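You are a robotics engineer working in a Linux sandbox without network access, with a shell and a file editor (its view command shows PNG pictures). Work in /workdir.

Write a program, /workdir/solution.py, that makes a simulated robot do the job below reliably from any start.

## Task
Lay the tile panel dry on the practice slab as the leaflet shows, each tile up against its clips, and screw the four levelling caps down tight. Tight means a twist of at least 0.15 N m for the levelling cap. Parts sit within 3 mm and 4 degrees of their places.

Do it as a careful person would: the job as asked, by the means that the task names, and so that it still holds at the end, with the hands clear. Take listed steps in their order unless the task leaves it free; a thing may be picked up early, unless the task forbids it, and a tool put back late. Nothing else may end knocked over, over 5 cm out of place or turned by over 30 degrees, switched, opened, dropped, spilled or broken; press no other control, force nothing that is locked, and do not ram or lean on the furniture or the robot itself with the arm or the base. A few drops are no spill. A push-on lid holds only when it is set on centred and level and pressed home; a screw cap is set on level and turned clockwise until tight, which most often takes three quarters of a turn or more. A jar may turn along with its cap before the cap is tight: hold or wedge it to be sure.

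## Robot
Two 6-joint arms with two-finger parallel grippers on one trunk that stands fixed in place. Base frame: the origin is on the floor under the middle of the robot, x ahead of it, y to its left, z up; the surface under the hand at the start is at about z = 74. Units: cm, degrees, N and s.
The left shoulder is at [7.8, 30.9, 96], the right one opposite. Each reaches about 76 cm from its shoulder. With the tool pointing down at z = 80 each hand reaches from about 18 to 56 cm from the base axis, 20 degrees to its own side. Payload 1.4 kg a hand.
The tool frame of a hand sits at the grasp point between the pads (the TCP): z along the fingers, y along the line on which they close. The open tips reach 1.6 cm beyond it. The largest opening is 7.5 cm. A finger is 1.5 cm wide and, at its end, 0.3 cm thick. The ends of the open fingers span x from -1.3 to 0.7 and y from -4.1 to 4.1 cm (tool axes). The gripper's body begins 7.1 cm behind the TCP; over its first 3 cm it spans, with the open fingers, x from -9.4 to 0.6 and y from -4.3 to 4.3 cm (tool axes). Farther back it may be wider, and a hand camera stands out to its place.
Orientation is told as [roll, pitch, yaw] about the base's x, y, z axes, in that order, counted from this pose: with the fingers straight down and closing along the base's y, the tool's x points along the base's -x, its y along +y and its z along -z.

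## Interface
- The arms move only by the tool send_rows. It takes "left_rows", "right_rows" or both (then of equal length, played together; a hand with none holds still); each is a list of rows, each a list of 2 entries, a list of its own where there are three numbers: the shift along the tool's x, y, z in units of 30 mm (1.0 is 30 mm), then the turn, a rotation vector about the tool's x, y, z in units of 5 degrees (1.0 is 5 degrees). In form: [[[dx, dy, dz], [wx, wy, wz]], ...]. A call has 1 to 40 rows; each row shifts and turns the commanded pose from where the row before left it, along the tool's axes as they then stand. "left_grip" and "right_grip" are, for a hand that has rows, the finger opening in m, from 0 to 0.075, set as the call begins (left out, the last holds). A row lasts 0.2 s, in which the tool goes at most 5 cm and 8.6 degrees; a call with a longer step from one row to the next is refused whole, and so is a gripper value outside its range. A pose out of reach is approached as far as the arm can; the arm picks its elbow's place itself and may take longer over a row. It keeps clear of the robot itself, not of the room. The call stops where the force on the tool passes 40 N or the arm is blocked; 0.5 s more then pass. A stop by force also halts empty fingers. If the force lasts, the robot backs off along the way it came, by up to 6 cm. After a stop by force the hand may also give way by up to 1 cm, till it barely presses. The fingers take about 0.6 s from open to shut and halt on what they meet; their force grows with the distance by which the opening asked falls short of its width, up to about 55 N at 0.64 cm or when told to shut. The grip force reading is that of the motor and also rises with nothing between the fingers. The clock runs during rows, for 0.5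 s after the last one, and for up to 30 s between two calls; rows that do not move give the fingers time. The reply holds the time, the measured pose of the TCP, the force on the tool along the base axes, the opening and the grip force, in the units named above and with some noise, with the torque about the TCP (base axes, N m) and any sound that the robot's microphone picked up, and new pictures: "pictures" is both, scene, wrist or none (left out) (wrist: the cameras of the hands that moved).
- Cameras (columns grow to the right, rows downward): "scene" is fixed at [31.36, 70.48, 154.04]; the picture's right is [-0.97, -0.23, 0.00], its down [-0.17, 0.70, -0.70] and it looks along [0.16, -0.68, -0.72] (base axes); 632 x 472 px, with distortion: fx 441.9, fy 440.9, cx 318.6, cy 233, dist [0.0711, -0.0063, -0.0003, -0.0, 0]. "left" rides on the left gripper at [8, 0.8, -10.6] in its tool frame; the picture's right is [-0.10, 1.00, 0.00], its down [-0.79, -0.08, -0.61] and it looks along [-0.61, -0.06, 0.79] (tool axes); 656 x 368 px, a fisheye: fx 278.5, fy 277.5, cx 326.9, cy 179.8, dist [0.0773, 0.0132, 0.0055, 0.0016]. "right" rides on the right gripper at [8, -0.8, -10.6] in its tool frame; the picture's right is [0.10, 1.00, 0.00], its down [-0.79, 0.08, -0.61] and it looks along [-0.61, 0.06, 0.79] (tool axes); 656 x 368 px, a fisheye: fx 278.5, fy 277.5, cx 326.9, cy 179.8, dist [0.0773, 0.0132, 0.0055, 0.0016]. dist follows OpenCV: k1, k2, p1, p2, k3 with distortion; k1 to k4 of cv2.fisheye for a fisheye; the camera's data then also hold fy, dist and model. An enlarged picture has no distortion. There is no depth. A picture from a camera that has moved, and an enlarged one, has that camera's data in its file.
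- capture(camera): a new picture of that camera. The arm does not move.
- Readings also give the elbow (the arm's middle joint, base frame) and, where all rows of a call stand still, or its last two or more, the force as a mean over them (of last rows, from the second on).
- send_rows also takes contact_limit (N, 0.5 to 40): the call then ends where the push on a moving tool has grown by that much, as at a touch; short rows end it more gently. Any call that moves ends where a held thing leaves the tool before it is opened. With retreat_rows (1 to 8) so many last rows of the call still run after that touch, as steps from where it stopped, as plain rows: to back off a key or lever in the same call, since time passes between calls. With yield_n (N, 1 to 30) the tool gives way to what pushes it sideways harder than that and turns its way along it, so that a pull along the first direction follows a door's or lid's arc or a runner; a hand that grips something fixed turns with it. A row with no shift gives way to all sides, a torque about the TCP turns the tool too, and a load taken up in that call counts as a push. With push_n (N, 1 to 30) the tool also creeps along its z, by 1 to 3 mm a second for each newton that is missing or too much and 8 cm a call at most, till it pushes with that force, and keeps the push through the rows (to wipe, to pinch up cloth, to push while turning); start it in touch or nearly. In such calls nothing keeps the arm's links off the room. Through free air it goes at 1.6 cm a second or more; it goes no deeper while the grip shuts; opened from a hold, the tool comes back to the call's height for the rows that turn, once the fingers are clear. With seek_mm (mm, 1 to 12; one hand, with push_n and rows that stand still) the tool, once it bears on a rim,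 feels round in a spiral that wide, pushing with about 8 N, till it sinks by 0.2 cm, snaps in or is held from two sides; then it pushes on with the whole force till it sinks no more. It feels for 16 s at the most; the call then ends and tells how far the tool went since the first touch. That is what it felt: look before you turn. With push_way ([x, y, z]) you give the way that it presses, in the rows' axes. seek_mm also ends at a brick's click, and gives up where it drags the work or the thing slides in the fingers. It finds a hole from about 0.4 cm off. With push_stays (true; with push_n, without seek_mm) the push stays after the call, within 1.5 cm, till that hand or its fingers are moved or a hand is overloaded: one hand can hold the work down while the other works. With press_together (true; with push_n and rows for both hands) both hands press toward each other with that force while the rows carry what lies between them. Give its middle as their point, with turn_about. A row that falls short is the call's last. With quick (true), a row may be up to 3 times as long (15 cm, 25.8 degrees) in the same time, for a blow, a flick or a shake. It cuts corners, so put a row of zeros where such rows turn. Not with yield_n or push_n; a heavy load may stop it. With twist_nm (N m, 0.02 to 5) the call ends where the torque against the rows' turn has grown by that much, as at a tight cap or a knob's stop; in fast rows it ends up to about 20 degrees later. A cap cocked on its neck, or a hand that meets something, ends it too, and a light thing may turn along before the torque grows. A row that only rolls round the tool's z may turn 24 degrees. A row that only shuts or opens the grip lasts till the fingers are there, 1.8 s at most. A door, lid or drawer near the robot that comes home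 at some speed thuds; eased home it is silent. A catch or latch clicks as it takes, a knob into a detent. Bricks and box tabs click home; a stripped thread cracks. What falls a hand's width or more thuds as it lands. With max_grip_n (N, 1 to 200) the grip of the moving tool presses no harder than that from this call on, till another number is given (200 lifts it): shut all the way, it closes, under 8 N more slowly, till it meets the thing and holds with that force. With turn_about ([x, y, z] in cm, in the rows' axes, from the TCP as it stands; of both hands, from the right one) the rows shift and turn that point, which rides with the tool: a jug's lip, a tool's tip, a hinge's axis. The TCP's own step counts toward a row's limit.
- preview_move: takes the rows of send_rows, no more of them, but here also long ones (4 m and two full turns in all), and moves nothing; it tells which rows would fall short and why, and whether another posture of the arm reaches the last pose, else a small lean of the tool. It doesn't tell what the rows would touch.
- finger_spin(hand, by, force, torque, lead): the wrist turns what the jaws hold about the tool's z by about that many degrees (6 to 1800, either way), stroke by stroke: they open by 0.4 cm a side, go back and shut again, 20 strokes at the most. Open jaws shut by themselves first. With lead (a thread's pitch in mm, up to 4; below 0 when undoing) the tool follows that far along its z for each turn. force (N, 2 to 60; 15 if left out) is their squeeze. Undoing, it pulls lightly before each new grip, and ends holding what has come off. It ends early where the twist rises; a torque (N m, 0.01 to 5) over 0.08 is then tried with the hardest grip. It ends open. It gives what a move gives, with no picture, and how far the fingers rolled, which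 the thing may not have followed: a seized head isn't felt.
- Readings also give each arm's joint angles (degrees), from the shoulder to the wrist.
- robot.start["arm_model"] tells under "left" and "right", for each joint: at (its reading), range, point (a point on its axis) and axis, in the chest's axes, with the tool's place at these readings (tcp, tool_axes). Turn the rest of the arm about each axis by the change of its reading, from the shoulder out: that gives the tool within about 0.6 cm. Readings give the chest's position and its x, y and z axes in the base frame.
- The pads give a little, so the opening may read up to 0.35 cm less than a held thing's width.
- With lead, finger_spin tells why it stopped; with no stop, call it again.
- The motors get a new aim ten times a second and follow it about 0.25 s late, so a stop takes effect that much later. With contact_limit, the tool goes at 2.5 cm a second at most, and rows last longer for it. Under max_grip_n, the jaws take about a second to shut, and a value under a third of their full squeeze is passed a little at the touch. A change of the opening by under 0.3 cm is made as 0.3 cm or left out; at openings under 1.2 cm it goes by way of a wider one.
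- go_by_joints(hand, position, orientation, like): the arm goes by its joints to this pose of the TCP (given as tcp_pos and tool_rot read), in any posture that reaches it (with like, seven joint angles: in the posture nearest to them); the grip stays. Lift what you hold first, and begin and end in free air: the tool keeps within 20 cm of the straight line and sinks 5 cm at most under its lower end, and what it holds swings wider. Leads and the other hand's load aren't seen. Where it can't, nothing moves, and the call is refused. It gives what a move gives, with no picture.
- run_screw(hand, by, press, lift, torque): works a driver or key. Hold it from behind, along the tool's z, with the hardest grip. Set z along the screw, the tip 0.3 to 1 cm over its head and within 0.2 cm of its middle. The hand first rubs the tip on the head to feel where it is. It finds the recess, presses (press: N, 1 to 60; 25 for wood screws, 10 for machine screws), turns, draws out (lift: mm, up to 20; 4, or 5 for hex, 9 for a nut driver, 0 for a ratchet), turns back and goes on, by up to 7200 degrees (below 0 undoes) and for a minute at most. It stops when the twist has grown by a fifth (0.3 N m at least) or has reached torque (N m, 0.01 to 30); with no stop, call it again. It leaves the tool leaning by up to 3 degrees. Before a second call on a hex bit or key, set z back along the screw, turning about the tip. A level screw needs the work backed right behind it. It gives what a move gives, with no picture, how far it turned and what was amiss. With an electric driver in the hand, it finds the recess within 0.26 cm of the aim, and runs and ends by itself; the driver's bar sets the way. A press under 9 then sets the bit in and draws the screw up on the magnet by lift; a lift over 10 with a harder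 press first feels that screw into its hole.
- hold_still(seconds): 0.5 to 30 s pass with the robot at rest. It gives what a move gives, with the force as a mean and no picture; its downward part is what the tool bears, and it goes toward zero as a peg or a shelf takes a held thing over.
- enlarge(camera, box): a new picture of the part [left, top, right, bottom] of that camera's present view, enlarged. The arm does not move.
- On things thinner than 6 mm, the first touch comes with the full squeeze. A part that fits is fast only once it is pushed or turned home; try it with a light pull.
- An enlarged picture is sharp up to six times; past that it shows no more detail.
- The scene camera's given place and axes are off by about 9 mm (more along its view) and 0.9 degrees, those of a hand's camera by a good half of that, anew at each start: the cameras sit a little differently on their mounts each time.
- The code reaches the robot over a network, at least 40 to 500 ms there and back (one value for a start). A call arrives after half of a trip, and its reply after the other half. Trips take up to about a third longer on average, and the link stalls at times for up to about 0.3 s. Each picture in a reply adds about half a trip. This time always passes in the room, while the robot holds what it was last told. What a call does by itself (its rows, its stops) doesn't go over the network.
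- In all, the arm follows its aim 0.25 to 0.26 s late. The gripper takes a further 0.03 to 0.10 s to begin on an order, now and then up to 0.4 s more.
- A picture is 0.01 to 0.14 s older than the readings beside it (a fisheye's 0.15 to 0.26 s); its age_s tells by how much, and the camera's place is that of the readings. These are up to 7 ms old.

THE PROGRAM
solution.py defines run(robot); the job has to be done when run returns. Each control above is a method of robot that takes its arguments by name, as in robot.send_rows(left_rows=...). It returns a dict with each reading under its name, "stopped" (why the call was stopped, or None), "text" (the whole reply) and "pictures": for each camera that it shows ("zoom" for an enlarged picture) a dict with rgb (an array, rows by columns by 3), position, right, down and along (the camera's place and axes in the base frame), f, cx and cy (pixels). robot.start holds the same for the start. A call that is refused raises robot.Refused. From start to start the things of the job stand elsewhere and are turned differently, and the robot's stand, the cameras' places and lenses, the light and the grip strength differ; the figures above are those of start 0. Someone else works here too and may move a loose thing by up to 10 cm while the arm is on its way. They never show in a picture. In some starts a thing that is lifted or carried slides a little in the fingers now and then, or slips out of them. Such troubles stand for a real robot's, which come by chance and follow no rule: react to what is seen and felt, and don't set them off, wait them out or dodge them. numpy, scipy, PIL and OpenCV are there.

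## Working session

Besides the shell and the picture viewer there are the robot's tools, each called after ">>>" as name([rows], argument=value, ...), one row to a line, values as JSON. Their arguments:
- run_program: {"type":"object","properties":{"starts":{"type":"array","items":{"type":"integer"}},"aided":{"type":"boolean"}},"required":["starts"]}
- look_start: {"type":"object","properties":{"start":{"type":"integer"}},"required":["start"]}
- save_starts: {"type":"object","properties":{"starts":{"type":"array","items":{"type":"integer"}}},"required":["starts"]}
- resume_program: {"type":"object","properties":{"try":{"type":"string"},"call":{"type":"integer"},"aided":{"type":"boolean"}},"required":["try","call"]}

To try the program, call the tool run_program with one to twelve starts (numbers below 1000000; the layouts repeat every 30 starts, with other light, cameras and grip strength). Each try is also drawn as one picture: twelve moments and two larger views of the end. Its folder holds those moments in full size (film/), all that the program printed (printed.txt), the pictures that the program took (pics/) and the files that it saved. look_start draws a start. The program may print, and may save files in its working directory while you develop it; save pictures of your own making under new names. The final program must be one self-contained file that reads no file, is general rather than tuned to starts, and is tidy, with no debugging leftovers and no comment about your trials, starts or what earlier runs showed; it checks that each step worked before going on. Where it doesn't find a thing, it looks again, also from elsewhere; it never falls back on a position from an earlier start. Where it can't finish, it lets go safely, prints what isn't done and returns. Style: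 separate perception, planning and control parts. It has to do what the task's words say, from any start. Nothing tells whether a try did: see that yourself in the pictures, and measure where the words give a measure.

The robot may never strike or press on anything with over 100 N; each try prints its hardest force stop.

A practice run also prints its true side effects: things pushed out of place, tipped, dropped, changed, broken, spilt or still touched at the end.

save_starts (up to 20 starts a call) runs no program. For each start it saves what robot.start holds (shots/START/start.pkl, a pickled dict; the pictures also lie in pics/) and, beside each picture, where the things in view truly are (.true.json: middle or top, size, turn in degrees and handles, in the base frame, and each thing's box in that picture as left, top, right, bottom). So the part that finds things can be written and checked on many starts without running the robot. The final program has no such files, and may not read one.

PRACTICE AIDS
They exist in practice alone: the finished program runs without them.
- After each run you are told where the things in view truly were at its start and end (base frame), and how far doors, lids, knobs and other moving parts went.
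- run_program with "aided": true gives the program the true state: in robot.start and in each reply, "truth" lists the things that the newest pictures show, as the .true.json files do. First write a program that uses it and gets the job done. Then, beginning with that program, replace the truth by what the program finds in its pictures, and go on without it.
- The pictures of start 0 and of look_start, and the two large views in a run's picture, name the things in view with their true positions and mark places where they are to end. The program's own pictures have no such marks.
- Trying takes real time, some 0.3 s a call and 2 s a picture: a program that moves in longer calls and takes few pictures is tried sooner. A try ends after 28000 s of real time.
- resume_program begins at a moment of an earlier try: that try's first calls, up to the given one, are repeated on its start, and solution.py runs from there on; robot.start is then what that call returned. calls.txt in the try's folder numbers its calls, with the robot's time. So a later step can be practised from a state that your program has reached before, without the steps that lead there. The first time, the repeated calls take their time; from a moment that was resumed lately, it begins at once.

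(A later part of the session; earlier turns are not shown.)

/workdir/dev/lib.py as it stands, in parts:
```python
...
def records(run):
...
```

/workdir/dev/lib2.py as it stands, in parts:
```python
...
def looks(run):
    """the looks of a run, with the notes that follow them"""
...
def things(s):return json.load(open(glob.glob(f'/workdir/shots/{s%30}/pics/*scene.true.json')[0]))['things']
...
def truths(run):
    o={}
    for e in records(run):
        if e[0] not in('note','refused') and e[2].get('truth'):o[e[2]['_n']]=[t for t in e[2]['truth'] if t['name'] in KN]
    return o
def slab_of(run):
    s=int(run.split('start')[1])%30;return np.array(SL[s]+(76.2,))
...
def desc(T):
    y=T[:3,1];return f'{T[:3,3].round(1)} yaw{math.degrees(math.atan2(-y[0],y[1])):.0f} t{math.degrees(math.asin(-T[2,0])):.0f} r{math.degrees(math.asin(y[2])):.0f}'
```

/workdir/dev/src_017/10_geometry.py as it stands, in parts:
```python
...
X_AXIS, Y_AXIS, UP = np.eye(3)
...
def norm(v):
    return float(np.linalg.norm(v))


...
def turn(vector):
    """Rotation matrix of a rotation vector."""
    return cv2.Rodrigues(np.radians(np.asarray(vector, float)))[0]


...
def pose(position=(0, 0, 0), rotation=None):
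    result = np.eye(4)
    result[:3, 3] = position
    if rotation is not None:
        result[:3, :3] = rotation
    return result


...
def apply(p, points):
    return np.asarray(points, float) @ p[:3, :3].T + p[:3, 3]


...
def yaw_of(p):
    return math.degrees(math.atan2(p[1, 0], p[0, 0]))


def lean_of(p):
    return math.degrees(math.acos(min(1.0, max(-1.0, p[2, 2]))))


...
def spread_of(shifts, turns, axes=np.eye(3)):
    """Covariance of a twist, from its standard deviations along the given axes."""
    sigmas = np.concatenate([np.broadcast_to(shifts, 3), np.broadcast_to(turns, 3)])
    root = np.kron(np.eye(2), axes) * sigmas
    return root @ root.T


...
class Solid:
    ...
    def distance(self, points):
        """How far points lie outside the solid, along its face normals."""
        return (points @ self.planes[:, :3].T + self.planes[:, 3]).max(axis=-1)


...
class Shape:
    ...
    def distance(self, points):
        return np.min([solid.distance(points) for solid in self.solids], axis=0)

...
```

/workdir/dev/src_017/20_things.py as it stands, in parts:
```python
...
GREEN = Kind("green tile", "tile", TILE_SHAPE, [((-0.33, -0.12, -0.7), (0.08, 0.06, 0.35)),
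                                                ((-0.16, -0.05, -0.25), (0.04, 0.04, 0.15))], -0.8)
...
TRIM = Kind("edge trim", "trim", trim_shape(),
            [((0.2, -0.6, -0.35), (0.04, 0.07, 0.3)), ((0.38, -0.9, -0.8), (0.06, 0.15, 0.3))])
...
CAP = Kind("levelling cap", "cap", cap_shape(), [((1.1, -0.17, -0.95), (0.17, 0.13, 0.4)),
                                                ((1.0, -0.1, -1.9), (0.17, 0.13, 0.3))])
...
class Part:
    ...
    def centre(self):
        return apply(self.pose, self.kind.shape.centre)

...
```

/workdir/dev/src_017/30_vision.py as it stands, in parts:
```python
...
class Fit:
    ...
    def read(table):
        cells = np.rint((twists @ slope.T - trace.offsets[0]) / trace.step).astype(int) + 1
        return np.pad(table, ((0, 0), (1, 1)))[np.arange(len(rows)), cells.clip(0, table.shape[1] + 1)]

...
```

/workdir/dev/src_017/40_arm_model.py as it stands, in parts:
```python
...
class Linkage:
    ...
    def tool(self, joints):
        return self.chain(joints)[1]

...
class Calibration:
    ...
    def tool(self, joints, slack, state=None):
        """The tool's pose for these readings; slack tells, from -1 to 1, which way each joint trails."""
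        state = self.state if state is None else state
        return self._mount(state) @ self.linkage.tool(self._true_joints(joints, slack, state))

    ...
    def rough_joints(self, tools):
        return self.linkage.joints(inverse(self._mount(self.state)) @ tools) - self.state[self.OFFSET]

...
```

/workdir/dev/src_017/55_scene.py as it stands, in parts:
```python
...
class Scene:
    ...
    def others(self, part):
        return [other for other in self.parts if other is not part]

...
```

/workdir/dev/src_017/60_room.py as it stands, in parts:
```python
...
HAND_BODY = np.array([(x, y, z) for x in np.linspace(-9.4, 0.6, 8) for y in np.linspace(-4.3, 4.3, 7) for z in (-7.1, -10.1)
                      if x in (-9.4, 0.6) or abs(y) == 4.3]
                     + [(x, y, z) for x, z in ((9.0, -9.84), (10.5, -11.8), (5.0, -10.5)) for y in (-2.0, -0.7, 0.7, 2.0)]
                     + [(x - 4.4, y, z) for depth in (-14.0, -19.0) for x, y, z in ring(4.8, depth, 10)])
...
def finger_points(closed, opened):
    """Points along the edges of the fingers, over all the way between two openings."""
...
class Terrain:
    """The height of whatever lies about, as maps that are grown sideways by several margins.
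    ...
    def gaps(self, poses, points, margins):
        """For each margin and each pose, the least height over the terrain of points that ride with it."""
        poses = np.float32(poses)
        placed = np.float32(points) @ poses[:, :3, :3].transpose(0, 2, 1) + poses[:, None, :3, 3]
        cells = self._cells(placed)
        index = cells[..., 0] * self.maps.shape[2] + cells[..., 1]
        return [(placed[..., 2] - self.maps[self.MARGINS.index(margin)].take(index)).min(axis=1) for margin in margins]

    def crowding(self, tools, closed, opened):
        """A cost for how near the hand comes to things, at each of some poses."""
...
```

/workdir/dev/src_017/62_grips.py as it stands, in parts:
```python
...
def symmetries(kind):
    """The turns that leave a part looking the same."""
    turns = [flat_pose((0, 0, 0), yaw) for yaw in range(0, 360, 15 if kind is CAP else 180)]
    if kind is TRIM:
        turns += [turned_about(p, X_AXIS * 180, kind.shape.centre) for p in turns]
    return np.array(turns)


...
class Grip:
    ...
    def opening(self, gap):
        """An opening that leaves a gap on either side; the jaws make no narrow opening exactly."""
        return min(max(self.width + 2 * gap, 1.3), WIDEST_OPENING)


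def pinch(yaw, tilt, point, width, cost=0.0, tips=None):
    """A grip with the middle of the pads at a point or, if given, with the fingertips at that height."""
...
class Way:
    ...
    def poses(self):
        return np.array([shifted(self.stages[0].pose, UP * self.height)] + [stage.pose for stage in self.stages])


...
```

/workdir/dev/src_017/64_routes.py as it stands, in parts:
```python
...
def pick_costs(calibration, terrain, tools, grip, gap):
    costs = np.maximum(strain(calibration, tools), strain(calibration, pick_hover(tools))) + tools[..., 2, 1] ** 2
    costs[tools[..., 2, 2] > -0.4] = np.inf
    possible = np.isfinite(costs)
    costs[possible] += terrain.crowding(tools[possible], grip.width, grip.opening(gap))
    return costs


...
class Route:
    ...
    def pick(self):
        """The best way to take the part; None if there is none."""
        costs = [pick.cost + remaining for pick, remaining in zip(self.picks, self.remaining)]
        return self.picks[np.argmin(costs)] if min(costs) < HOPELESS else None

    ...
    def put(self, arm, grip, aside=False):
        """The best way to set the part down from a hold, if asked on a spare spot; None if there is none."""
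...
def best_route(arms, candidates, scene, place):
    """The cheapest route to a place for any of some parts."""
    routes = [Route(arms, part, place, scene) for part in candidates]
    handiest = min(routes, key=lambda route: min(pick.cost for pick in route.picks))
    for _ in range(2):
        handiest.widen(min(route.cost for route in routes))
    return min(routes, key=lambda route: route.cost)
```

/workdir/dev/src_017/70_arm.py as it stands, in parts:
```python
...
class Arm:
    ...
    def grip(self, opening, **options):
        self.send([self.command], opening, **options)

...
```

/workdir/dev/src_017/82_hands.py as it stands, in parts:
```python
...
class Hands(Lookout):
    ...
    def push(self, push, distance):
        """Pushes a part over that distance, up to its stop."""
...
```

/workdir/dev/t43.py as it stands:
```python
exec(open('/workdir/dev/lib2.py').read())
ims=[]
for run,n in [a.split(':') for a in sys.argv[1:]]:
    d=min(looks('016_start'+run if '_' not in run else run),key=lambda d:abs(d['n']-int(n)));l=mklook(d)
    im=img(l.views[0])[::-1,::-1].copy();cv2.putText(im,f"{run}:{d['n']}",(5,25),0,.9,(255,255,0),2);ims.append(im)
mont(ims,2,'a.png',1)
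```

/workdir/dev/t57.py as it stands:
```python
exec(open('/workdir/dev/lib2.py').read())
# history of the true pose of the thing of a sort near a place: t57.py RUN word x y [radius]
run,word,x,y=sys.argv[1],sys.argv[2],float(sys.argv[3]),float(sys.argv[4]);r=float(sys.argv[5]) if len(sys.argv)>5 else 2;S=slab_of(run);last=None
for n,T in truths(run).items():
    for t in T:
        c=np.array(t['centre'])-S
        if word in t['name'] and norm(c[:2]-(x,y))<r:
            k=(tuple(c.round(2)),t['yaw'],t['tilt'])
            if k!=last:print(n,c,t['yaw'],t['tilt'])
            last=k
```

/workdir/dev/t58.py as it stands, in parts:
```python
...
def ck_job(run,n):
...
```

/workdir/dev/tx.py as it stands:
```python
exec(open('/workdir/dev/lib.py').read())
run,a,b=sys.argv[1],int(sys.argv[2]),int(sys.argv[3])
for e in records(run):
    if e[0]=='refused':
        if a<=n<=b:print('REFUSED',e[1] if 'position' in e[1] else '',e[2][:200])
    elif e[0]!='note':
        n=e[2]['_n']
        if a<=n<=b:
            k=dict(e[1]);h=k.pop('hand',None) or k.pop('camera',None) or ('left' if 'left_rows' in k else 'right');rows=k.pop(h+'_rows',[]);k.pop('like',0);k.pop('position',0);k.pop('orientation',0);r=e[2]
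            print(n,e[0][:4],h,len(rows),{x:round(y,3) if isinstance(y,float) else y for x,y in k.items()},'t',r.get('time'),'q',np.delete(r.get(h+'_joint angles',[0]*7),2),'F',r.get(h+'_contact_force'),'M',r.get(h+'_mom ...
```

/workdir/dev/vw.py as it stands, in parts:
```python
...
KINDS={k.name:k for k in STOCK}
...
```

```bash
cd /workdir/dev; python3 t57.py 017_start59 trim 0 -16 3 | tail -8; grep -E "STOPPED|looking|^#[0-9]+ (the|tighten|loosen) " ../runs/017_start59/log.txt | cut -c1-150 | tail -24; sed -n '/^#84[0-9] review the edge/,+8p' ../runs/017_start59/log.txt | cut -c1-170; grep -n -A4 "review the edge trim at y = -16" ../runs/017_start59/log.txt | head -12 | cut -c1-170
```

```text
828 [  0.1 -16.1   0.4] -90.0 8
830 [  0.  -16.1   0.4] -90.0 17
831 [  0.1 -16.1   0.4] -90.0 17
833 [  0.  -16.1   0.4] -90.0 22
908 [  0.1 -16.1   0.4] -90.0 14
919 [  0.  -16.1   0.4] -90.0 20
920 [  0.  -16.1   0.4] -90.0 19
930 [  0.  -16.1   0.4] -90.0 18
#180 the clip at x = -3, y = 5: right [ -0.7 -29.1   2.1] yaw0 t20 r-0 cost 0.0 lean 0
#203 the clip at x = -3, y = -5: right [ -0.8 -46.1   1.3] yaw-2 t9 r26 cost 0.4 lean 26
#225 the black tile in the middle row at y = 0: no pick after the approach False
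#225 looking for black tile [-13.27 -31.16  -1.53]
#237 the black tile in the middle row at y = 0: right [-11.  -32.    0.7] yaw-2 t30 r-0 cost 0.3 lean 0
#262 the white tile in the middle row at y = -10: right [ -9.9 -41.8   0.8] yaw-87 t20 r0 cost 0.1 lean 0
#288 the white tile in the middle row at y = 10: left [-11.5  31.9   0.5] yaw-1 t-0 r-0 cost 0.0 lean 0
#314 the green tile in the far row at y = -10: right [-11.2 -24.1   0.8] yaw2 t38 r0 cost 1.3 lean 0
#349 the white tile in the far row at y = 0: left [-0.7 39.7  0.7] yaw1 t30 r-0 cost 1.0 lean 0
#385 the green tile in the far row at y = 10: left [-12.1  23.9   0.8] yaw1 t30 r-0 cost 0.7 lean 0
#420 the green tile in the near row at y = 10: left [ 1.2 31.8  0.6] yaw-1 t-1 r-0 cost 0.6 lean 1
#456 the white tile in the near row at y = 0: left [ 1.1 23.7  0.6] yaw-3 t-1 r-0 cost 0.6 lean 1
#504 the green tile in the near row at y = -10: left [-16.8  38.7   0.9] yaw5 t20 r-0 cost 0.6 lean 0
#541 the cap at x = 3, y = 5: left [10.6 34.7  2.2] yaw-2 t30 r0 cost 0.2 lean 0
#562 the cap at x = 3, y = -5: left [10.3 28.   2.2] yaw-50 t30 r0 cost 0.2 lean 0
#583 the cap at x = -3, y = 5: left [10.7 40.7  2.2] yaw-5 t30 r-0 cost 0.2 lean 0
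#605 the cap at x = -3, y = -5: left [16.8 21.7  0.5] yaw-1 t34 r-3 cost 9.3 lean 101
#625 the cap at x = -3, y = -5: right [ -4.9 -11.8   3.2] yaw-65 t-43 r-4 cost 1.9 lean 101
#686 tighten the cap at x = -3, y = 5: left 180 [-2.7  4.9  4.2] yaw80 t17 r0 cost 1.1 h 1.25
#719 tighten the cap at x = -3, y = -5: right 180 [-2.6 -5.3  4.2] yaw140 t10 r0 cost 1.1 h 1.25
#754 tighten the cap at x = 3, y = 5: left 150 [2.5 5.  4.2] yaw50 t17 r0 cost 1.3 h 1.25
#793 tighten the cap at x = 3, y = -5: right 130 [ 2.8 -5.7  4. ] yaw100 t46 r0 cost 1.7 h 1.25
#901 loosen the cap at x = 3, y = 5
#912 loosen the cap at x = 3, y = -5
#840 review the edge trim at y = -16
   #843 inspect -80 [0.76] [ 0.47  0.   -0.62  0.65  0.39 -0.12] sd [0.02 0.04 0.06 2.36 0.39 0.1 ] False True
   #846 inspect 0 [0.89] [ 0.12 -0.39 -0.05  1.12 -1.77 -0.11] sd [0.02 0.05 0.16 2.46 1.29 0.15] False True
   #849 inspect -45 [0.77 0.69 0.89] [ 0.03 -0.07  0.26 35.03  1.03 -0.33] sd [0.01 0.02 0.04 1.48 0.29 0.16] False True
#849 NOT SEATED the edge trim at y = -16 False
#849 review the white tile in the middle row at y = -10
   #852 inspect -80 [0.96] [-0.05 -0.17  0.37 -0.28  0.09  1.62] sd [0.02 0.03 0.08 0.46 1.55 0.2 ] False False
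   #855 inspect 0 [0.96 0.96] [-0.04 -0.18  0.41 -0.46 -0.63  1.66] sd [0.02 0.01 0.04 0.3  0.35 0.2 ] False True
   #858 inspect -45 [0.96 0.96 0.9 ] [-0.06 -0.18  0.42 -0.4  -0.63  1.68] sd [0.02 0.02 0.03 0.25 0.31 0.18] False True
440:#840 review the edge trim at y = -16
441-   #843 inspect -80 [0.76] [ 0.47  0.   -0.62  0.65  0.39 -0.12] sd [0.02 0.04 0.06 2.36 0.39 0.1 ] False True
442-   #846 inspect 0 [0.89] [ 0.12 -0.39 -0.05  1.12 -1.77 -0.11] sd [0.02 0.05 0.16 2.46 1.29 0.15] False True
443-   #849 inspect -45 [0.77 0.69 0.89] [ 0.03 -0.07  0.26 35.03  1.03 -0.33] sd [0.01 0.02 0.04 1.48 0.29 0.16] False True
444-#849 NOT SEATED the edge trim at y = -16 False
```

```bash
cd /workdir/dev; sed -n '/^#4[34][0-9] the /,/^#5[0-9][0-9] the /p' ../runs/017_start40/log.txt | cut -c1-150 | head -90
```

```text
#434 the green tile in the near row at y = -10: left [ 1.6 32.   0.7] yaw0 t38 r-0 cost 1.9 lean 0
   at 0 [ 0.05 -0.07  0.15  0.04 -0.12  0.23]
   width 4.91 5.0
#438 STOPPED in serve: stopped in row 7 (left hand): the held thing left the tool; the commanded pose is now the measured one
-- #441 t 725 real 1416 cpu 66
#441 looking for green tile [ 2.74 31.91  3.22]
   #443 search [([-10.7, 39.9, -0.5], np.float64(0.83)), ([2.4, 31.9, -0.6], np.float64(0.92))]
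   #445 search [([-10.7, 40.0, -0.4], np.float64(0.91)), ([2.3, 32.1, -0.6], np.float64(0.88))]
   #448 hover credit 0.86 [ 2.04 31.97 -0.45] True
#448 the green tile in the near row at y = -10: left [ 1.5 32.   0.8] yaw0 t38 r-0 cost 1.7 lean 0
   at 0 [ 0.14  0.27  0.13 -0.26  0.07  0.41]
   width 4.91 5.0
   #453 grip True  [ 0.1   0.01 -0.07 -0.19 -0.03  0.01] True
   #456 grip True  [-0.02  0.01  0.05 -0.08 -0.2   0.13] True
  #456 put True [ -6.6 -10.1   2.4] yaw-90 t37 r14 1.2 [-0.  1.  0.]
   hover [-0.02 -0.11 -0.18 -0.07 -0.27 -0.24]
   level 1.0 rise 0.15 [-0.05 -0.08  0.14 -0.03  0.14  0.06]
   level -0.2 rise 0.27 [ 0.15 -0.08  0.21 -0.49 -0.33 -0.02]
   slide [-0.   0.8 -1.2] miss [ 0.33  0.25 -0.05] [-0.12 -0.16  0.38]
   slide [-0.   0.8 -1.2] miss [ 0.2   0.59 -0.05] [-0.16  0.09  0.52]
   #462 grip True  [-0.02  0.    0.   -0.08  0.26  0.  ] True
   seen [ 0.25  0.59  0.    0.22 -0.02  0.69]
   #467 grip True  [ 0.02 -0.01 -0.    0.12 -0.13  0.08] True
  #467 put True [ -6.6 -10.1   2.4] yaw-90 t37 r14 1.2 [-0.  1.  0.]
   hover [ 0.39  0.04  0.27 -0.44 -0.3   0.02]
   level 1.0 rise 0.20 [ 0.1  -0.06  0.18 -0.29 -0.    0.24]
   level -0.2 rise 0.15 [ 0.16 -0.08  0.11 -0.3  -0.39  0.07]
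   slide [-0.   0.8 -1.2] miss [ 0.25  0.29 -0.02] [-0.18 -0.21  0.16]
   slide [-0.   0.8 -1.2] miss [0.17 0.49 0.  ] [ 0.08 -0.08  0.24]
   #473 grip True  [-0.04 -0.01  0.06  0.01 -0.04 -0.02] True
   seen [ 0.18  0.45 -0.02  0.11 -0.05  0.26]
   #478 grip True  [ 0.05  0.02 -0.06  0.01  0.08 -0.1 ] True
  #478 put True [ -6.6 -10.1   2.4] yaw-90 t37 r14 1.2 [-0.  1.  0.]
   hover [ 0.15  0.19 -0.02 -0.    0.16  0.49]
   level 1.0 rise 0.20 [ 0.18  0.06  0.16 -0.36 -0.15  0.21]
   level -0.2 rise 0.12 [ 0.05 -0.01  0.09 -0.33 -0.16  0.06]
   slide [-0.   0.8 -1.2] miss [ 0.16  0.35 -0.02] [-0.12  0.04  0.31]
   slide [-0.   0.8 -1.2] miss [ 0.13  0.45 -0.02] [-0.04 -0.05  0.39]
   #484 grip True  [-0.04 -0.    0.01 -0.12  0.26 -0.08] True
   seen [ 0.15  0.44  0.01  0.24 -0.14  0.6 ]
   #489 grip True  [ 0.04 -0.01 -0.04  0.02 -0.02 -0.07] True
  #489 put False [-8.5 -4.3  1.8] yaw-90 t38 r-0 2.5 [0. 0. 0.]
   hover [ 0.17  0.16 -0.16 -0.14 -0.01  0.22]
   level 0.9 rise 0.01 [-0.03  0.04 -0.03 -0.32 -0.28 -0.07]
   level -0.2 rise 0.26 [ 0.28 -0.23  0.16 -0.74 -0.64  0.12]
-- #495 t 807 real 1641 cpu 70
   #500 hover credit 0.90 [-8.2  -4.99  0.58] True
#500 the green tile in the near row at y = -10: right [-8.2 -5.   1.7] yaw90 t-0 r0 cost 0.8 lean 0
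```

```bash
cd /workdir/runs; python3 - <<'E'
import glob,re,collections,numpy as np
def v(s):return np.array(re.findall(r'-?\d+\.?\d*(?:e-?\d+)?',s),float)
rows=[]
for f in sorted(glob.glob('017_*/log.txt')):
    L=open(f).read().split('\n')
    for i,l in enumerate(L):
        m=re.match(r'  #(\d+) put True \[(.*?)\] yaw(\S+) t(\S+) r(\S+) (\S+) \[(.*)\]',l)
        if not m:continue
        name=next(l for l in L[i::-1] if re.match(r'#\d+ the ',l))
        if 'tile' not in name or 'middle' in name:continue
        p=v(m[2]);yaw=float(m[3]);r=float(m[5]);push=v(m[7])
        # closing line direction: y axis of tool has z comp sin(r); x comp = -sin(yaw)
        slope=r*(-np.sin(np.radians(yaw)))  # rise toward +x
        inner_up=slope*-np.sign(p[0])
        j=i+1
        while re.match(r'   (hover|level|slide|#\d+ grip)',L[j]):j+=1
        if 'seen' not in L[j]:continue
        seen=v(L[j]);ins=v(L[j+1].split('] [')[1].split(']')[0]) if 'inspect' in L[j+1] and '] [' in L[j+1] else np.zeros(6)*np.nan
        rows.append((round(inner_up),f[9:11],m[1],seen[1]*push[1],ins[1]*push[1],ins[2],ins[5]))
for r in sorted(rows):print('%4d %s #%s seen %.2f insp y %.2f z %.2f yaw %.1f'%r)
E
```

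```text
 -14 30 #480 seen 0.23 insp y 0.04 z -0.03 yaw -0.4
 -14 30 #545 seen 0.04 insp y -0.03 z 0.14 yaw -0.0
 -14 30 #583 seen 0.09 insp y 0.15 z 0.16 yaw 0.1
 -14 32 #445 seen 0.10 insp y 0.04 z 0.06 yaw 0.4
 -14 32 #490 seen 0.04 insp y -0.04 z -0.10 yaw -0.3
 -14 32 #539 seen 0.34 insp y 0.12 z 0.04 yaw 0.1
 -14 36 #314 seen 0.14 insp y 0.21 z 0.01 yaw -0.2
 -14 36 #366 seen 0.11 insp y -0.02 z -0.08 yaw -0.7
 -14 36 #403 seen 0.13 insp y 0.06 z 0.08 yaw -0.2
 -14 37 #374 seen 0.34 insp y 0.07 z 0.11 yaw 0.3
 -14 40 #293 seen 0.02 insp y 0.05 z 0.06 yaw 0.8
 -14 40 #360 seen 0.16 insp y 0.04 z 0.06 yaw 0.5
  -7 34 #364 seen 0.09 insp y -0.03 z 0.12 yaw 0.1
  -7 37 #325 seen 0.16 insp y 0.10 z -0.02 yaw 0.2
  -7 37 #409 seen 0.20 insp y -0.03 z 0.07 yaw -0.5
  -7 40 #395 seen 0.56 insp y nan z nan yaw nan
  -7 40 #406 seen 0.11 insp y 0.16 z 0.17 yaw -0.4
  -1 34 #399 seen 0.04 insp y 0.02 z 0.10 yaw 0.2
   0 30 #669 seen 0.29 insp y 0.27 z 0.08 yaw -0.7
   0 30 #709 seen 0.14 insp y 0.04 z 0.02 yaw -0.2
   0 32 #647 seen 0.06 insp y 0.09 z 0.17 yaw 0.2
   0 32 #686 seen 0.06 insp y -0.04 z 0.03 yaw -0.1
   0 34 #327 seen 0.25 insp y 0.08 z -0.02 yaw 0.3
   0 34 #434 seen 0.10 insp y 0.04 z 0.14 yaw 0.3
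   0 34 #477 seen 0.27 insp y 0.19 z 0.10 yaw 0.1
   0 34 #514 seen 0.07 insp y -0.16 z -0.03 yaw 0.6
   0 36 #481 seen 0.18 insp y 0.20 z 0.12 yaw 0.3
   0 36 #518 seen 0.15 insp y 0.03 z 0.04 yaw 0.2
   0 37 #500 seen 0.13 insp y 0.06 z 0.04 yaw 0.5
   0 37 #548 seen 0.54 insp y nan z nan yaw nan
   0 37 #576 seen 0.09 insp y 0.16 z 0.16 yaw 0.1
   0 39 #306 seen 0.29 insp y 0.16 z -0.00 yaw -0.0
   0 39 #342 seen 0.27 insp y 0.07 z 0.07 yaw -0.1
   0 39 #378 seen 0.24 insp y 0.20 z 0.14 yaw 0.5
   0 39 #455 seen 0.07 insp y 0.03 z 0.00 yaw 0.1
   0 39 #500 seen 0.10 insp y 0.04 z 0.16 yaw -0.1
   0 40 #509 seen 0.24 insp y 0.21 z 0.15 yaw 0.2
   0 40 #548 seen 0.05 insp y 0.09 z 0.05 yaw -0.1
   0 40 #583 seen 0.11 insp y 0.08 z 0.19 yaw -0.3
   0 48 #355 seen 0.18 insp y 0.03 z -0.05 yaw 0.2
   0 48 #390 seen -0.01 insp y -0.02 z 0.09 yaw 0.2
   0 48 #426 seen 0.03 insp y 0.12 z 0.00 yaw -0.3
   0 48 #480 seen 0.30 insp y 0.16 z 0.11 yaw 0.0
   0 48 #563 seen 0.14 insp y 0.03 z 0.02 yaw 0.7
   0 49 #317 seen 0.13 insp y -0.10 z -0.02 yaw -0.3
   0 49 #364 seen 0.10 insp y 0.08 z 0.08 yaw 0.2
   0 49 #400 seen 0.24 insp y 0.16 z 0.15 yaw 0.1
   0 49 #435 seen 0.16 insp y 0.09 z 0.09 yaw -0.2
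   0 49 #506 seen 0.07 insp y 0.07 z 0.18 yaw 0.3
   0 49 #557 seen 0.05 insp y -0.05 z 0.05 yaw 0.5
   0 50 #302 seen 0.25 insp y 0.07 z -0.03 yaw -0.2
   0 50 #341 seen 0.03 insp y 0.06 z 0.08 yaw 0.0
   0 50 #376 seen -0.06 insp y -0.06 z 0.13 yaw 0.1
   0 50 #453 seen 0.25 insp y 0.14 z 0.16 yaw -0.2
   0 55 #309 seen 0.07 insp y 0.07 z -0.02 yaw 0.0
   0 55 #346 seen 0.01 insp y 0.13 z -0.00 yaw -0.1
   0 55 #386 seen 0.09 insp y 0.08 z 0.13 yaw 0.3
   0 55 #438 seen 0.28 insp y 0.23 z 0.15 yaw -0.2
   0 55 #499 seen 0.22 insp y 0.15 z 0.12 yaw 0.0
   0 55 #549 seen 0.08 insp y 0.03 z 0.03 yaw 0.1
   0 59 #322 seen 0.30 insp y 0.16 z 0.15 yaw 0.2
   0 59 #357 seen 0.18 insp y 0.12 z 0.03 yaw 0.3
   0 59 #393 seen 0.04 insp y 0.06 z 0.09 yaw -0.3
   0 59 #430 seen 0.11 insp y 0.00 z 0.09 yaw -0.0
   0 59 #464 seen 0.03 insp y 0.02 z -0.04 yaw 0.0
   0 59 #512 seen 0.19 insp y 0.07 z 0.13 yaw 0.3
   1 48 #523 seen 0.21 insp y 0.02 z 0.09 yaw 0.3
   1 50 #490 seen 0.11 insp y 0.01 z 0.04 yaw 0.6
   7 30 #629 seen 0.33 insp y 0.19 z 0.10 yaw -1.1
   7 32 #604 seen 0.33 insp y 0.13 z 0.08 yaw -0.4
   7 36 #444 seen 0.27 insp y 0.22 z 0.15 yaw -0.5
   7 37 #446 seen 0.28 insp y 0.13 z 0.11 yaw -0.3
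   7 50 #413 seen 0.10 insp y 0.27 z 0.16 yaw -0.6
  14 39 #414 seen 0.25 insp y 0.11 z 0.16 yaw -0.5
  14 40 #456 seen 0.59 insp y nan z nan yaw nan
  14 40 #467 seen 0.45 insp y nan z nan yaw nan
  14 40 #478 seen 0.44 insp y nan z nan yaw nan
```

```bash
cd /workdir/dev; cat > t59.py <<'E'
exec(open('/workdir/dev/t58.py').read())
job=ck_job('017_start36',765);part=Part(CAP,[n for d in looks('017_start36') if 772<d['n']<778 for k,n,pl in d['parts'] if 'cap' in k and not pl][-1])
T=Terrain(job.scene.others(part),part);arm=job.hands.arms[0]
print(records('017_start36')[0][2]['arm_model']['left'] if 0 else '')
for t in things(6):
    if 'cap' in t['name']:print(t['centre'],t['tilt'],t['yaw'])
for tilt in (135,138,141,144,147,150):
  for back in (0,0.4):
    g=pinch(0,tilt,(0,0,.3),3.76);g.tool=g.tool@pose((0,0,-back));tools=part.pose@symmetries(CAP)@g.tool
    c=pick_costs(arm.calibration,T,tools,g,.65)
    for t in tools[np.argsort(np.abs(tools[:,2,1])+tools[:,2,2])[:1]]:
        print(tilt,back,desc(t),arm.calibration.rough_joints(t[None])[0],'crowd %.1f'%T.crowding(t[None],g.width,g.opening(.65))[0],T.gaps(t[None],HAND_BODY,(.7,)),'best %.1f'%c.min(), CAP.shape.distance(apply(g.tool, finger_points(g.width, g.width))).min().round(2))
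E
python3 t59.py; grep -hE "the cap at.*lean [0-9]{2,}|no pick for the cap" ../runs/016_start{6,9}/log.txt ../runs/016_start{6,9}/printed.txt ../runs/017_start39/log.txt 2>/dev/null| head; python3 t43.py 017_start36:775 017_start36:762
```

```text
[67.0, 45.0, 76.9] 0 -90.0
135 0 [16.9 21.4  0.3] yaw-10 t45 r0 [ 3.56 88.76  9.7  35.63 86.34 -4.94] crowd 0.8 [array([2.], dtype=float32)] best inf 0.16
135 0.4 [16.7 21.5  0.6] yaw-10 t45 r0 [ 3.53 88.44 12.15 35.95 86.32 -4.96] crowd 0.7 [array([2.28], dtype=float32)] best inf 0.12
138 0 [16.9 21.5  0.3] yaw-10 t48 r0 [ 3.47 81.85 30.74 23.66 86.05 -4.76] crowd 0.7 [array([1.27], dtype=float32)] best 33.1 0.16
138 0.4 [16.6 21.5  0.5] yaw-10 t48 r0 [ 3.44 79.52 34.89 21.85 86.03 -4.78] crowd 0.5 [array([1.54], dtype=float32)] best 1.2 0.12
141 0 [16.9 21.5  0.2] yaw-10 t51 r0 [ 3.39 76.97 42.66 13.62 85.77 -4.56] crowd 3.3 [array([0.54], dtype=float32)] best 3.6 0.15
141 0.4 [16.6 21.5  0.5] yaw-10 t51 r0 [ 3.35 75.35 45.39 12.51 85.74 -4.59] crowd 0.7 [array([0.79], dtype=float32)] best 0.8 0.12
144 0 [16.9 21.5  0.2] yaw-10 t54 r0 [ 3.3  74.22 50.45  5.58 85.49 -4.34] crowd 34.4 [array([-0.23], dtype=float32)] best 34.4 0.15
144 0.4 [16.5 21.5  0.4] yaw-10 t54 r0 [ 3.27 72.84 52.75  4.67 85.46 -4.37] crowd 24.8 [array([0.01], dtype=float32)] best 24.8 0.12
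147 0 [16.8 21.5  0.2] yaw-10 t57 r0 [ 3.22 72.45 56.43 -1.63 85.23 -4.11] crowd 41.1 [array([-1.09], dtype=float32)] best 41.1 0.15
147 0.4 [16.5 21.5  0.4] yaw-10 t57 r0 [ 3.18 71.19 58.52 -2.46 85.2  -4.13] crowd 41.0 [array([-0.86], dtype=float32)] best 41.0 0.12
150 0 [16.8 21.5  0.1] yaw-10 t60 r0 [ 3.14 71.33 61.27 -8.36 84.98 -3.85] crowd 41.0 [array([-1.94], dtype=float32)] best 41.0 0.16
150 0.4 [16.5 21.5  0.3] yaw-10 t60 r0 [ 3.1  70.16 63.24 -9.15 84.94 -3.88] crowd 41.0 [array([-1.73], dtype=float32)] best 41.0 0.12
#645 the cap at x = -3, y = 5: left [17.1 23.4  0.5] yaw0 t29 r-28 cost 13.7 lean 101
#664 the cap at x = -3, y = 5: right [ -5.7 -12.3   3.2] yaw-96 t-43 r1 cost 2.0 lean 101
```

View /workdir/dev/view/a.png

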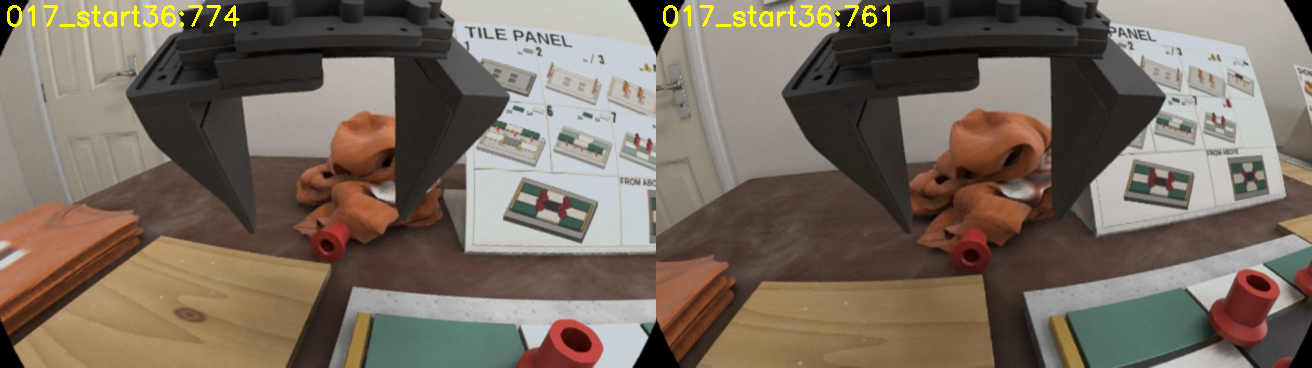

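```bash
cd /workdir/dev; cat > t60.py <<'E'
exec(open('/workdir/dev/t58.py').read())
job=ck_job('017_start37',562);d=[d for d in looks('017_start37') if d['n']<=566][-1]
P=job.scene.parts=[Part(KINDS[k],p,spread_of(.1,1),.9,pl) for k,p,pl in d['parts']]
trim=[p for p in P if p.kind is TRIM and p.centre[1]>0][0];trim.placed=False
g=[p for p in P if p.kind is GREEN and not p.placed];print([(x.centre,lean_of(x.pose),yaw_of(x.pose)) for x in g])
pl=job.places[0]
for withtile in (1,0):
  if not withtile:job.scene.parts=[p for p in P if p not in g]
  for lean,c in ((10,(0,16.05,.38)),(22,(0,16.1,.4)),(39,(0,16.2,.4)),(56,(0,16.2,.42)),(65,(0,16.23,.41)),(90,(0,16.7,.5))):
    R=turn(X_AXIS*-lean);trim.pose=pose(np.array(c)-R@TRIM.shape.centre,R)
    r=best_route(job.hands.arms,[trim],job.scene,pl);k=r.pick()
    print(withtile,lean,'%.1f'%r.cost,k and (k.arm.hand,desc(k.tool),k.grip.width,k.opening,round(k.cost,1)))
    if k:
        u=r.put(k.arm,k.grip);print('      ',u and (u.is_final,round(u.cost,1),desc(u.poses[-1]@k.grip.tool)))
E
python3 t60.py; python3 vw.py 017_start37 w 554 563 565 570
```

```text
[(array([-5.92, 10.46,  0.59]), 0.25068065177446053, 0.386387304644648)]
1 10 39.4 None
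1 22 47.0 None
1 39 48.8 None
1 56 36.2 None
1 65 40.4 None
1 90 42.2 None
0 10 1.0 ('left', '[-4.4 16.3  1.9] yaw-0 t29 r-10', 1.0, 2.3, np.float64(0.9))
       (True, np.float64(0.1), '[-4.4 16.1  1.9] yaw-0 t30 r-3')
0 22 3.4 ('left', '[-4.4 16.1  2. ] yaw-0 t30 r0', 1.0, 2.3, np.float64(3.3))
       (True, np.float64(0.1), '[-4.4 16.1  1.9] yaw-0 t30 r-3')
0 39 3.6 ('left', '[-4.4 16.7  1.9] yaw-0 t29 r-17', 1.0, 2.3, np.float64(3.5))
       (True, np.float64(0.1), '[-4.4 16.1  1.9] yaw-0 t30 r-3')
0 56 4.8 ('left', '[-4.4 17.1  2. ] yaw-0 t27 r-24', 1.0, 2.3, np.float64(4.7))
       (True, np.float64(0.1), '[-4.4 16.1  1.9] yaw-0 t30 r-3')
0 65 9.2 ('left', '[-4.4 17.3  1.8] yaw-0 t25 r-33', 1.0, 1.5, np.float64(9.1))
       (True, np.float64(0.1), '[-4.4 16.1  1.9] yaw-0 t30 r-3')
0 90 8.1 ('left', '[-6.4 16.7  1.8] yaw-0 t30 r0', 1.3, 2.6, np.float64(1.9))
       (False, np.float64(6.2), '[-12.9   2.7   1.1] yaw60 t14 r-60')
```

View /workdir/dev/view/a.png

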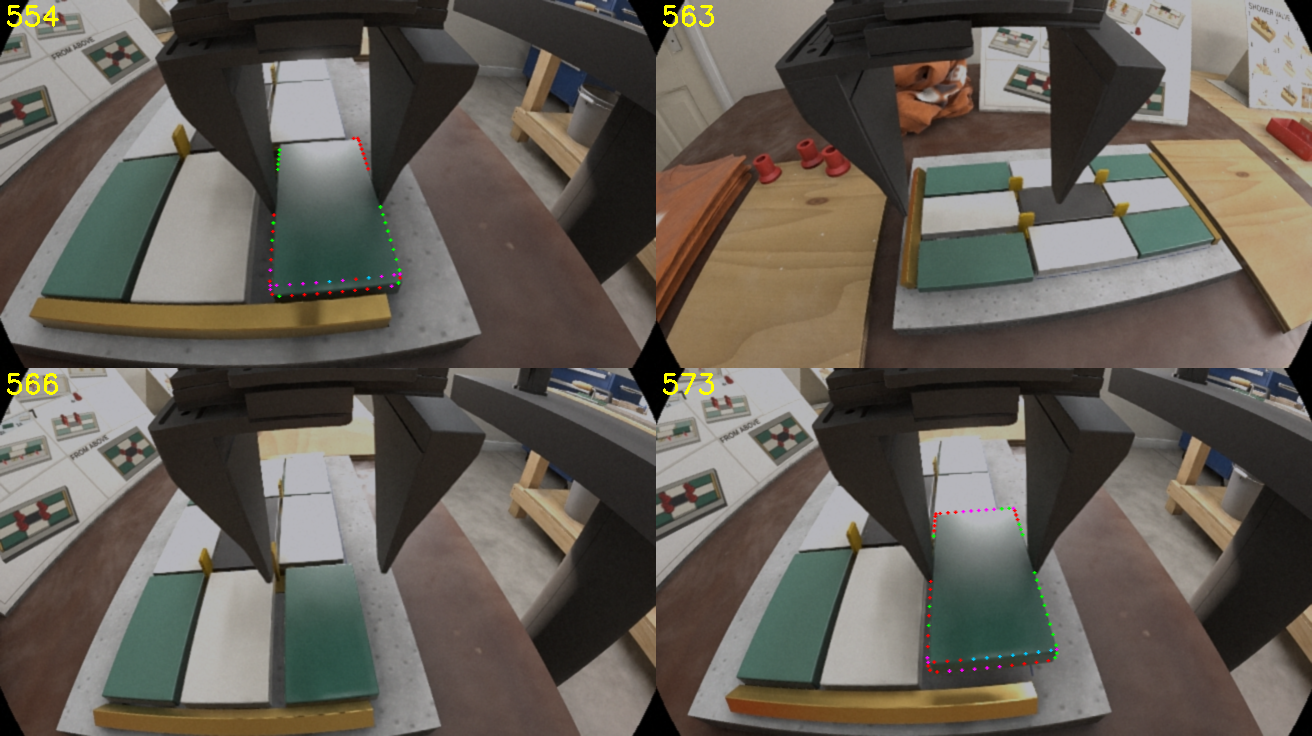

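```bash
cd /workdir/dev; sed -n '/^#540 the /,/^#566 the /p' ../runs/017_start37/log.txt | cut -c1-150; python3 tx.py 017_start37 549 560 | cut -c1-260; python3 t57.py 017_start37 green -6 10.4 2 | head -24; python3 vw.py 017_start37 z 545 548 554
```

```text
#540 the green tile in the near row at y = 10: left [-12.8  25.1   0.8] yaw-4 t10 r-0 cost 0.6 lean 0
   at 0 [ 0.1  -0.04  0.11 -0.1  -0.03 -0.06]
   width 4.95 5.0
   #545 grip True  [-0.02  0.01 -0.03 -0.32  0.01 -0.04] True
   #548 grip True  [ 0.08  0.   -0.06  0.3  -0.04  0.08] True
  #548 put True [-6.1 10.3  1.8] yaw-90 t10 r-0 0.5 [ 0. -1.  0.]
   hover [ 0.05 -0.12  0.21 -0.3   0.16 -0.21]
   level 1.0 rise 0.26 [ 0.11 -0.08  0.22 -0.26 -0.36 -0.09]
   level -0.2 rise 0.13 [ 0.03 -0.03  0.12 -0.14 -0.12  0.01]
   slide [ 0.  -0.8 -1.2] miss [-0.06 -0.04  0.1 ] [ 0.19  0.03 -0.07]
   slide [ 0.  -0.8 -1.2] miss [-0.1  -0.19  0.11] [ 0.47  0.13 -0.03]
   #554 grip True SLID [-0.33 -0.02  0.11  0.01  1.42  0.51] True
   seen [-0.06 -0.54  0.06  1.43 -0.16 -0.59]
#558 STOPPED in serve: stopped in row 7 (left hand): the held thing left the tool; the commanded pose is now the measured one
-- #561 t 973 real 1936 cpu 79
#561 looking for green tile [-5.85 10.55  3.65]
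   #563 search [([-5.9, 10.5, 0.6], np.float64(0.91))]
   #566 hover credit 0.92 [-5.87 10.45  0.61] True
#566 the green tile in the near row at y = 10: left [-5.9 10.6  1.9] yaw-90 t10 r-0 cost 4.0 lean 0
549 send left 7 {} t 952.8 q [ 28.7  60.1  55.3  64.4  86.4 -58.8] F [1.1, 1.0, 1.4] M [0.0, 0.12, -0.05] w 4.95 
550 send left 7 {} t 954.9 q [ 28.7  61.   56.1  62.9  86.4 -58.7] F [0.9, 0.1, 4.0] M [-0.18, 0.16, -0.08] w 4.95 
551 send left 6 {} t 956.8 q [ 29.2  61.7  54.7  63.9  86.6 -58.3] F [-10.2, 7.8, 2.4] M [-0.23, -0.01, -0.07] w 4.95 
552 send left 12 {} t 959.8 q [ 26.9  58.   62.3  57.2  80.7 -60.1] F [11.2, -4.6, 0.2] M [0.1, 0.09, 0.09] w 4.95 
553 send left 1 {'pictures': 'wrist'} t 960.7 q [ 26.8  57.6  63.1  56.4  80.4 -60.3] F [10.9, -3.5, 0.1] M [0.04, 0.13, 0.1] w 4.95 
554 enla left 0 {'box': [222, 49, 413, 240]} t None q [0 0 0 0 0 0] F None M None w None 
555 send left 1 {} t 962.2 q [ 26.8  57.6  63.1  56.4  80.5 -60.2] F [2.3, -0.5, -0.4] M [-0.08, 0.03, 0.03] w 4.95 
556 send left 8 {} t 964.4 q [ 26.8  56.2  61.3  59.8  80.5 -60.2] F [-0.3, 0.5, -5.0] M [-0.04, -0.05, 0.0] w 4.95 
557 send left 7 {} t 967.4 q [ 27.9  58.   55.8  65.3  85.4 -58.9] F [-0.2, 0.9, 0.7] M [-0.01, 0.01, -0.02] w 0.0 time: 967.4
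558 go_b left 0 {} t 968.2 q [ 27.9  58.1  55.6  65.5  85.4 -58.9] F [-7.0, 3.1, -1.3] M [-0.06, -0.09, -0.01] w 0.0 
559 send left 1 {} t 969.1 q [ 27.8  58.   55.7  65.3  85.4 -58.9] F [4.1, -2.3, -0.7] M [0.03, 0.04, -0.01] w 0.0 
560 send left 1 {'left_grip': 0.006} t 970.5 q [ 27.9  58.   55.6  65.5  85.4 -58.9] F [-2.7, 1.7, -1.5] M [-0.08, -0.06, 0.01] w 0.59 
546 [-6.1 10.4  3.4] -90.0 7
547 [-6.  10.4  3.4] -90.0 7
549 [-6.  10.4  2.2] -90.0 7
550 [-6.1 10.5  1.1] -90.0 7
551 [-6.1 10.2  1.1] -90.0 7
552 [-6.1 10.2  0.6] -90.0 1
554 [-6.1 10.2  0.5] -90.0 1
556 [-6.1 10.2  2.4] -90.0 1
557 [-5.9 10.5  0.5] -90.0 0
570 [-5.8 10.5  0.5] -90.0 0
571 [-5.9 10.6  3.1] -90.0 0
572 [-6.  10.6  3.1] -90.0 1
574 [-6.4 10.4  3.2] -91.0 7
575 [-6.3 10.3  3.2] -90.0 7
577 [-6.1 10.6  2.1] -90.0 7
578 [-5.9 10.5  1.1] -90.0 6
579 [-6.  10.2  1.1] -90.0 7
580 [-6.  10.2  0.5] -90.0 1
581 [-6.  10.2  0.5] -90.0 0
594 [-5.2 10.3  0.5] -90.0 0
723 [-5.3 10.4  0.5] -91.0 0
746 [-5.4 10.4  0.5] -91.0 0
751 [-5.2 10.5  0.5] -92.0 0
752 [-5.2 10.5  0.5] -91.0 0
```

View /workdir/dev/view/a.png

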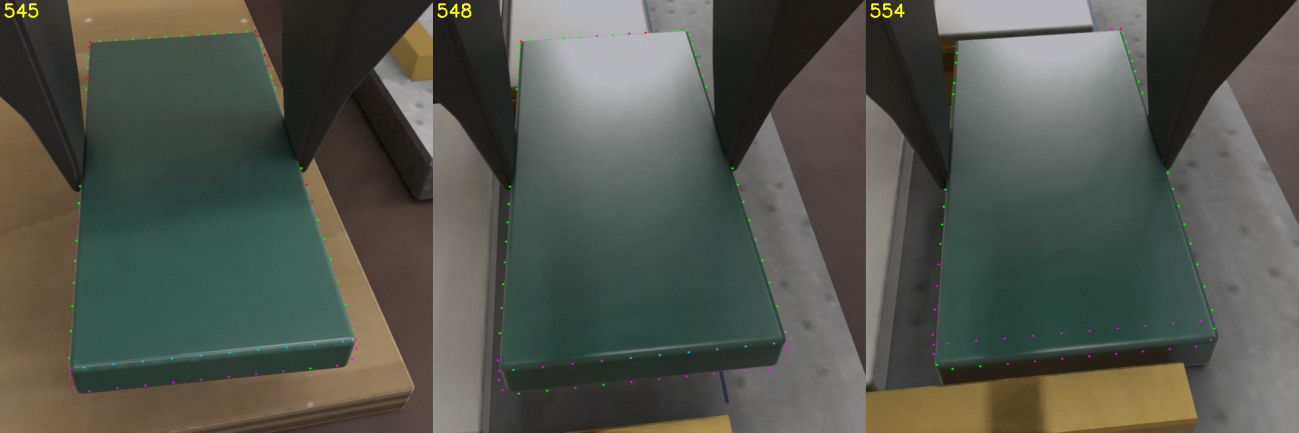

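```bash
cd /workdir/dev; cat > t61.py <<'E'
exec(open('/workdir/dev/lib2.py').read())
import re
out=[]
for run in sorted(glob.glob('/workdir/runs/017_*')):
    run=os.path.basename(run);TR=truths(run);S=slab_of(run);log=open(f'/workdir/runs/{run}/log.txt').read()
    slid={int(n) for n in re.findall(r'#(\d+) grip True SLID',log)};nof={int(n) for n in re.findall(r'#(\d+) grip False',log)}
    for d in looks(run):
        for t in d['notes']:
            if t.get('tag')!='grip' or not d['ok']:continue
            k=KINDS[t['kind']];T=TR.get(d['n']-1) or []
            c=apply(t['pose'],k.shape.centre);g=apply(t['guess'],k.shape.centre)
            C=[np.array(x['centre'])-S for x in T if x['name'].split()[0]==k.name.split()[0] and x['name'].split()[-1]==k.name.split()[-1]]
            if not C:continue
            tr=min(C,key=lambda x:norm(x-c));e,eg=c-tr,g-tr
            if norm(e)>1.5:continue
            out.append((k.sort,norm(e)))
            if d['n'] in slid or norm(e)>.33:print(run[9:],d['n'],k.name,'SLID' if d['n'] in slid else 'nofit' if d['n'] in nof else '','fit',e,'guess',eg)
for s in('tile','trim','clip','cap'):x=[e for k,e in out if k==s];print(s,len(x),np.percentile(x,[50,90,99]))
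E
python3 t61.py
```

```text
30 74 edge trim SLID fit [ 0.   -0.26 -0.47] guess [0.08 0.04 0.02]
30 77 edge trim  fit [-0.04 -0.23 -0.56] guess [-0.03 -0.2  -0.51]
30 87 edge trim  fit [-0.02 -0.22 -0.53] guess [-0.02 -0.22 -0.52]
30 98 edge trim  fit [-0.01 -0.28 -0.52] guess [-0.01 -0.28 -0.53]
30 109 edge trim  fit [ 0.   -0.09 -0.65] guess [ 0.01 -0.09 -0.64]
30 128 edge trim SLID fit [ 0.01 -0.26 -0.49] guess [0.08 0.04 0.01]
30 131 edge trim  fit [-0.07 -0.32 -0.53] guess [-0.06 -0.3  -0.49]
30 141 edge trim  fit [-0.11 -0.29 -0.59] guess [-0.11 -0.29 -0.59]
30 151 edge trim  fit [-0.07 -0.29 -0.55] guess [-0.07 -0.3  -0.55]
30 162 edge trim  fit [-0.08 -0.18 -0.67] guess [-0.08 -0.18 -0.66]
30 181 edge trim SLID fit [-0.02 -0.31 -0.48] guess [ 0.06 -0.03 -0.01]
30 192 edge trim  fit [-0.02 -0.25 -0.52] guess [-0.01 -0.23 -0.47]
30 203 edge trim  fit [-0.02 -0.29 -0.61] guess [-0.03 -0.29 -0.61]
30 213 edge trim  fit [ 0.02 -0.12 -0.64] guess [ 0.03 -0.12 -0.62]
32 111 edge trim SLID fit [ 0.17 -0.14 -0.12] guess [ 0.05 -0.03 -0.04]
32 585 green tile nofit fit [-0.05  0.21  0.58] guess [-0.05  0.21  0.58]
32 592 green tile nofit fit [-0.09  0.19  0.53] guess [-0.09  0.19  0.53]
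32 601 green tile SLID fit [-0.02  0.16  0.11] guess [-0.09  0.19  0.61]
32 686 white tile SLID fit [ 0.01  0.12 -0.  ] guess [ 0.   0.1 -0. ]
34 263 black tile  fit [ 0.52  0.26 -0.  ] guess [ 0.47  0.22 -0.12]
34 266 black tile SLID fit [-0.05 -0.01  0.07] guess [-0.08  0.65  0.05]
36 285 white tile  fit [-0.29 -0.12  0.17] guess [-0.28 -0.14  0.24]
37 256 black tile SLID fit [-0.03 -0.05  0.05] guess [-0.05  0.16 -0.01]
37 406 green tile SLID fit [-0.11 -0.01  0.03] guess [-0.02 -0.02  0.14]
37 554 green tile SLID fit [-0.02 -0.39  0.01] guess [ 0.   -0.03  0.07]
39 54 edge trim SLID fit [ 0.68  0.11 -0.05] guess [ 0.98  0.17 -0.25]
39 65 edge trim  fit [ 0.72  0.04 -0.04] guess [ 0.65  0.05 -0.06]
39 76 edge trim SLID fit [ 0.    0.02 -0.06] guess [ 0.74 -0.   -0.06]
39 201 levelling clip  fit [-0.29  0.46  0.26] guess [-0.33  0.46  0.2 ]
39 231 black tile  fit [0.   0.35 0.03] guess [0.03 0.28 0.03]
39 254 white tile  fit [0.22 0.64 0.05] guess [0.22 0.64 0.07]
39 339 green tile  fit [-0.33  0.16  0.15] guess [-0.21  0.16  0.25]
40 395 green tile  fit [ 0.01 -0.34  0.14] guess [-0.02 -0.27  0.23]
40 401 green tile  fit [0.01 0.51 0.09] guess [0.02 0.47 0.08]
48 276 black tile SLID fit [ 0.01  0.02 -0.1 ] guess [-0.01 -0.12 -0.03]
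48 387 green tile SLID fit [-0.16 -0.1   0.07] guess [-0.12 -0.11  0.1 ]
49 441 green tile SLID fit [0.06 0.1  0.12] guess [0.05 0.23 0.11]
49 506 green tile SLID fit [-0.01  0.13  0.14] guess [-0.03 -0.13  0.21]
50 215 black tile  fit [-0.07  0.47 -0.03] guess [-0.05  0.39 -0.04]
50 223 black tile  fit [-0.08  0.46  0.02] guess [-0.09  0.46  0.02]
50 234 black tile  fit [-0.03  0.35 -0.1 ] guess [-0.03  0.36 -0.1 ]
50 338 green tile SLID fit [ 0.06 -0.02  0.02] guess [ 0.02 -0.04  0.13]
50 419 green tile SLID fit [-0.01 -0.05 -0.07] guess [0.01 0.22 0.07]
50 490 white tile  fit [-0.13  0.22  0.53] guess [-0.04  0.11  0.57]
55 444 green tile SLID fit [0.06 0.23 0.11] guess [0.05 0.23 0.11]
59 120 edge trim  fit [ 0.2   0.09 -0.44] guess [ 0.09 -0.01 -0.23]
tile 352 [0.12 0.24 0.58]
trim 94 [0.11 0.6  0.7 ]
clip 136 [0.11 0.21 0.29]
cap 16 [0.21 0.26 0.31]
```

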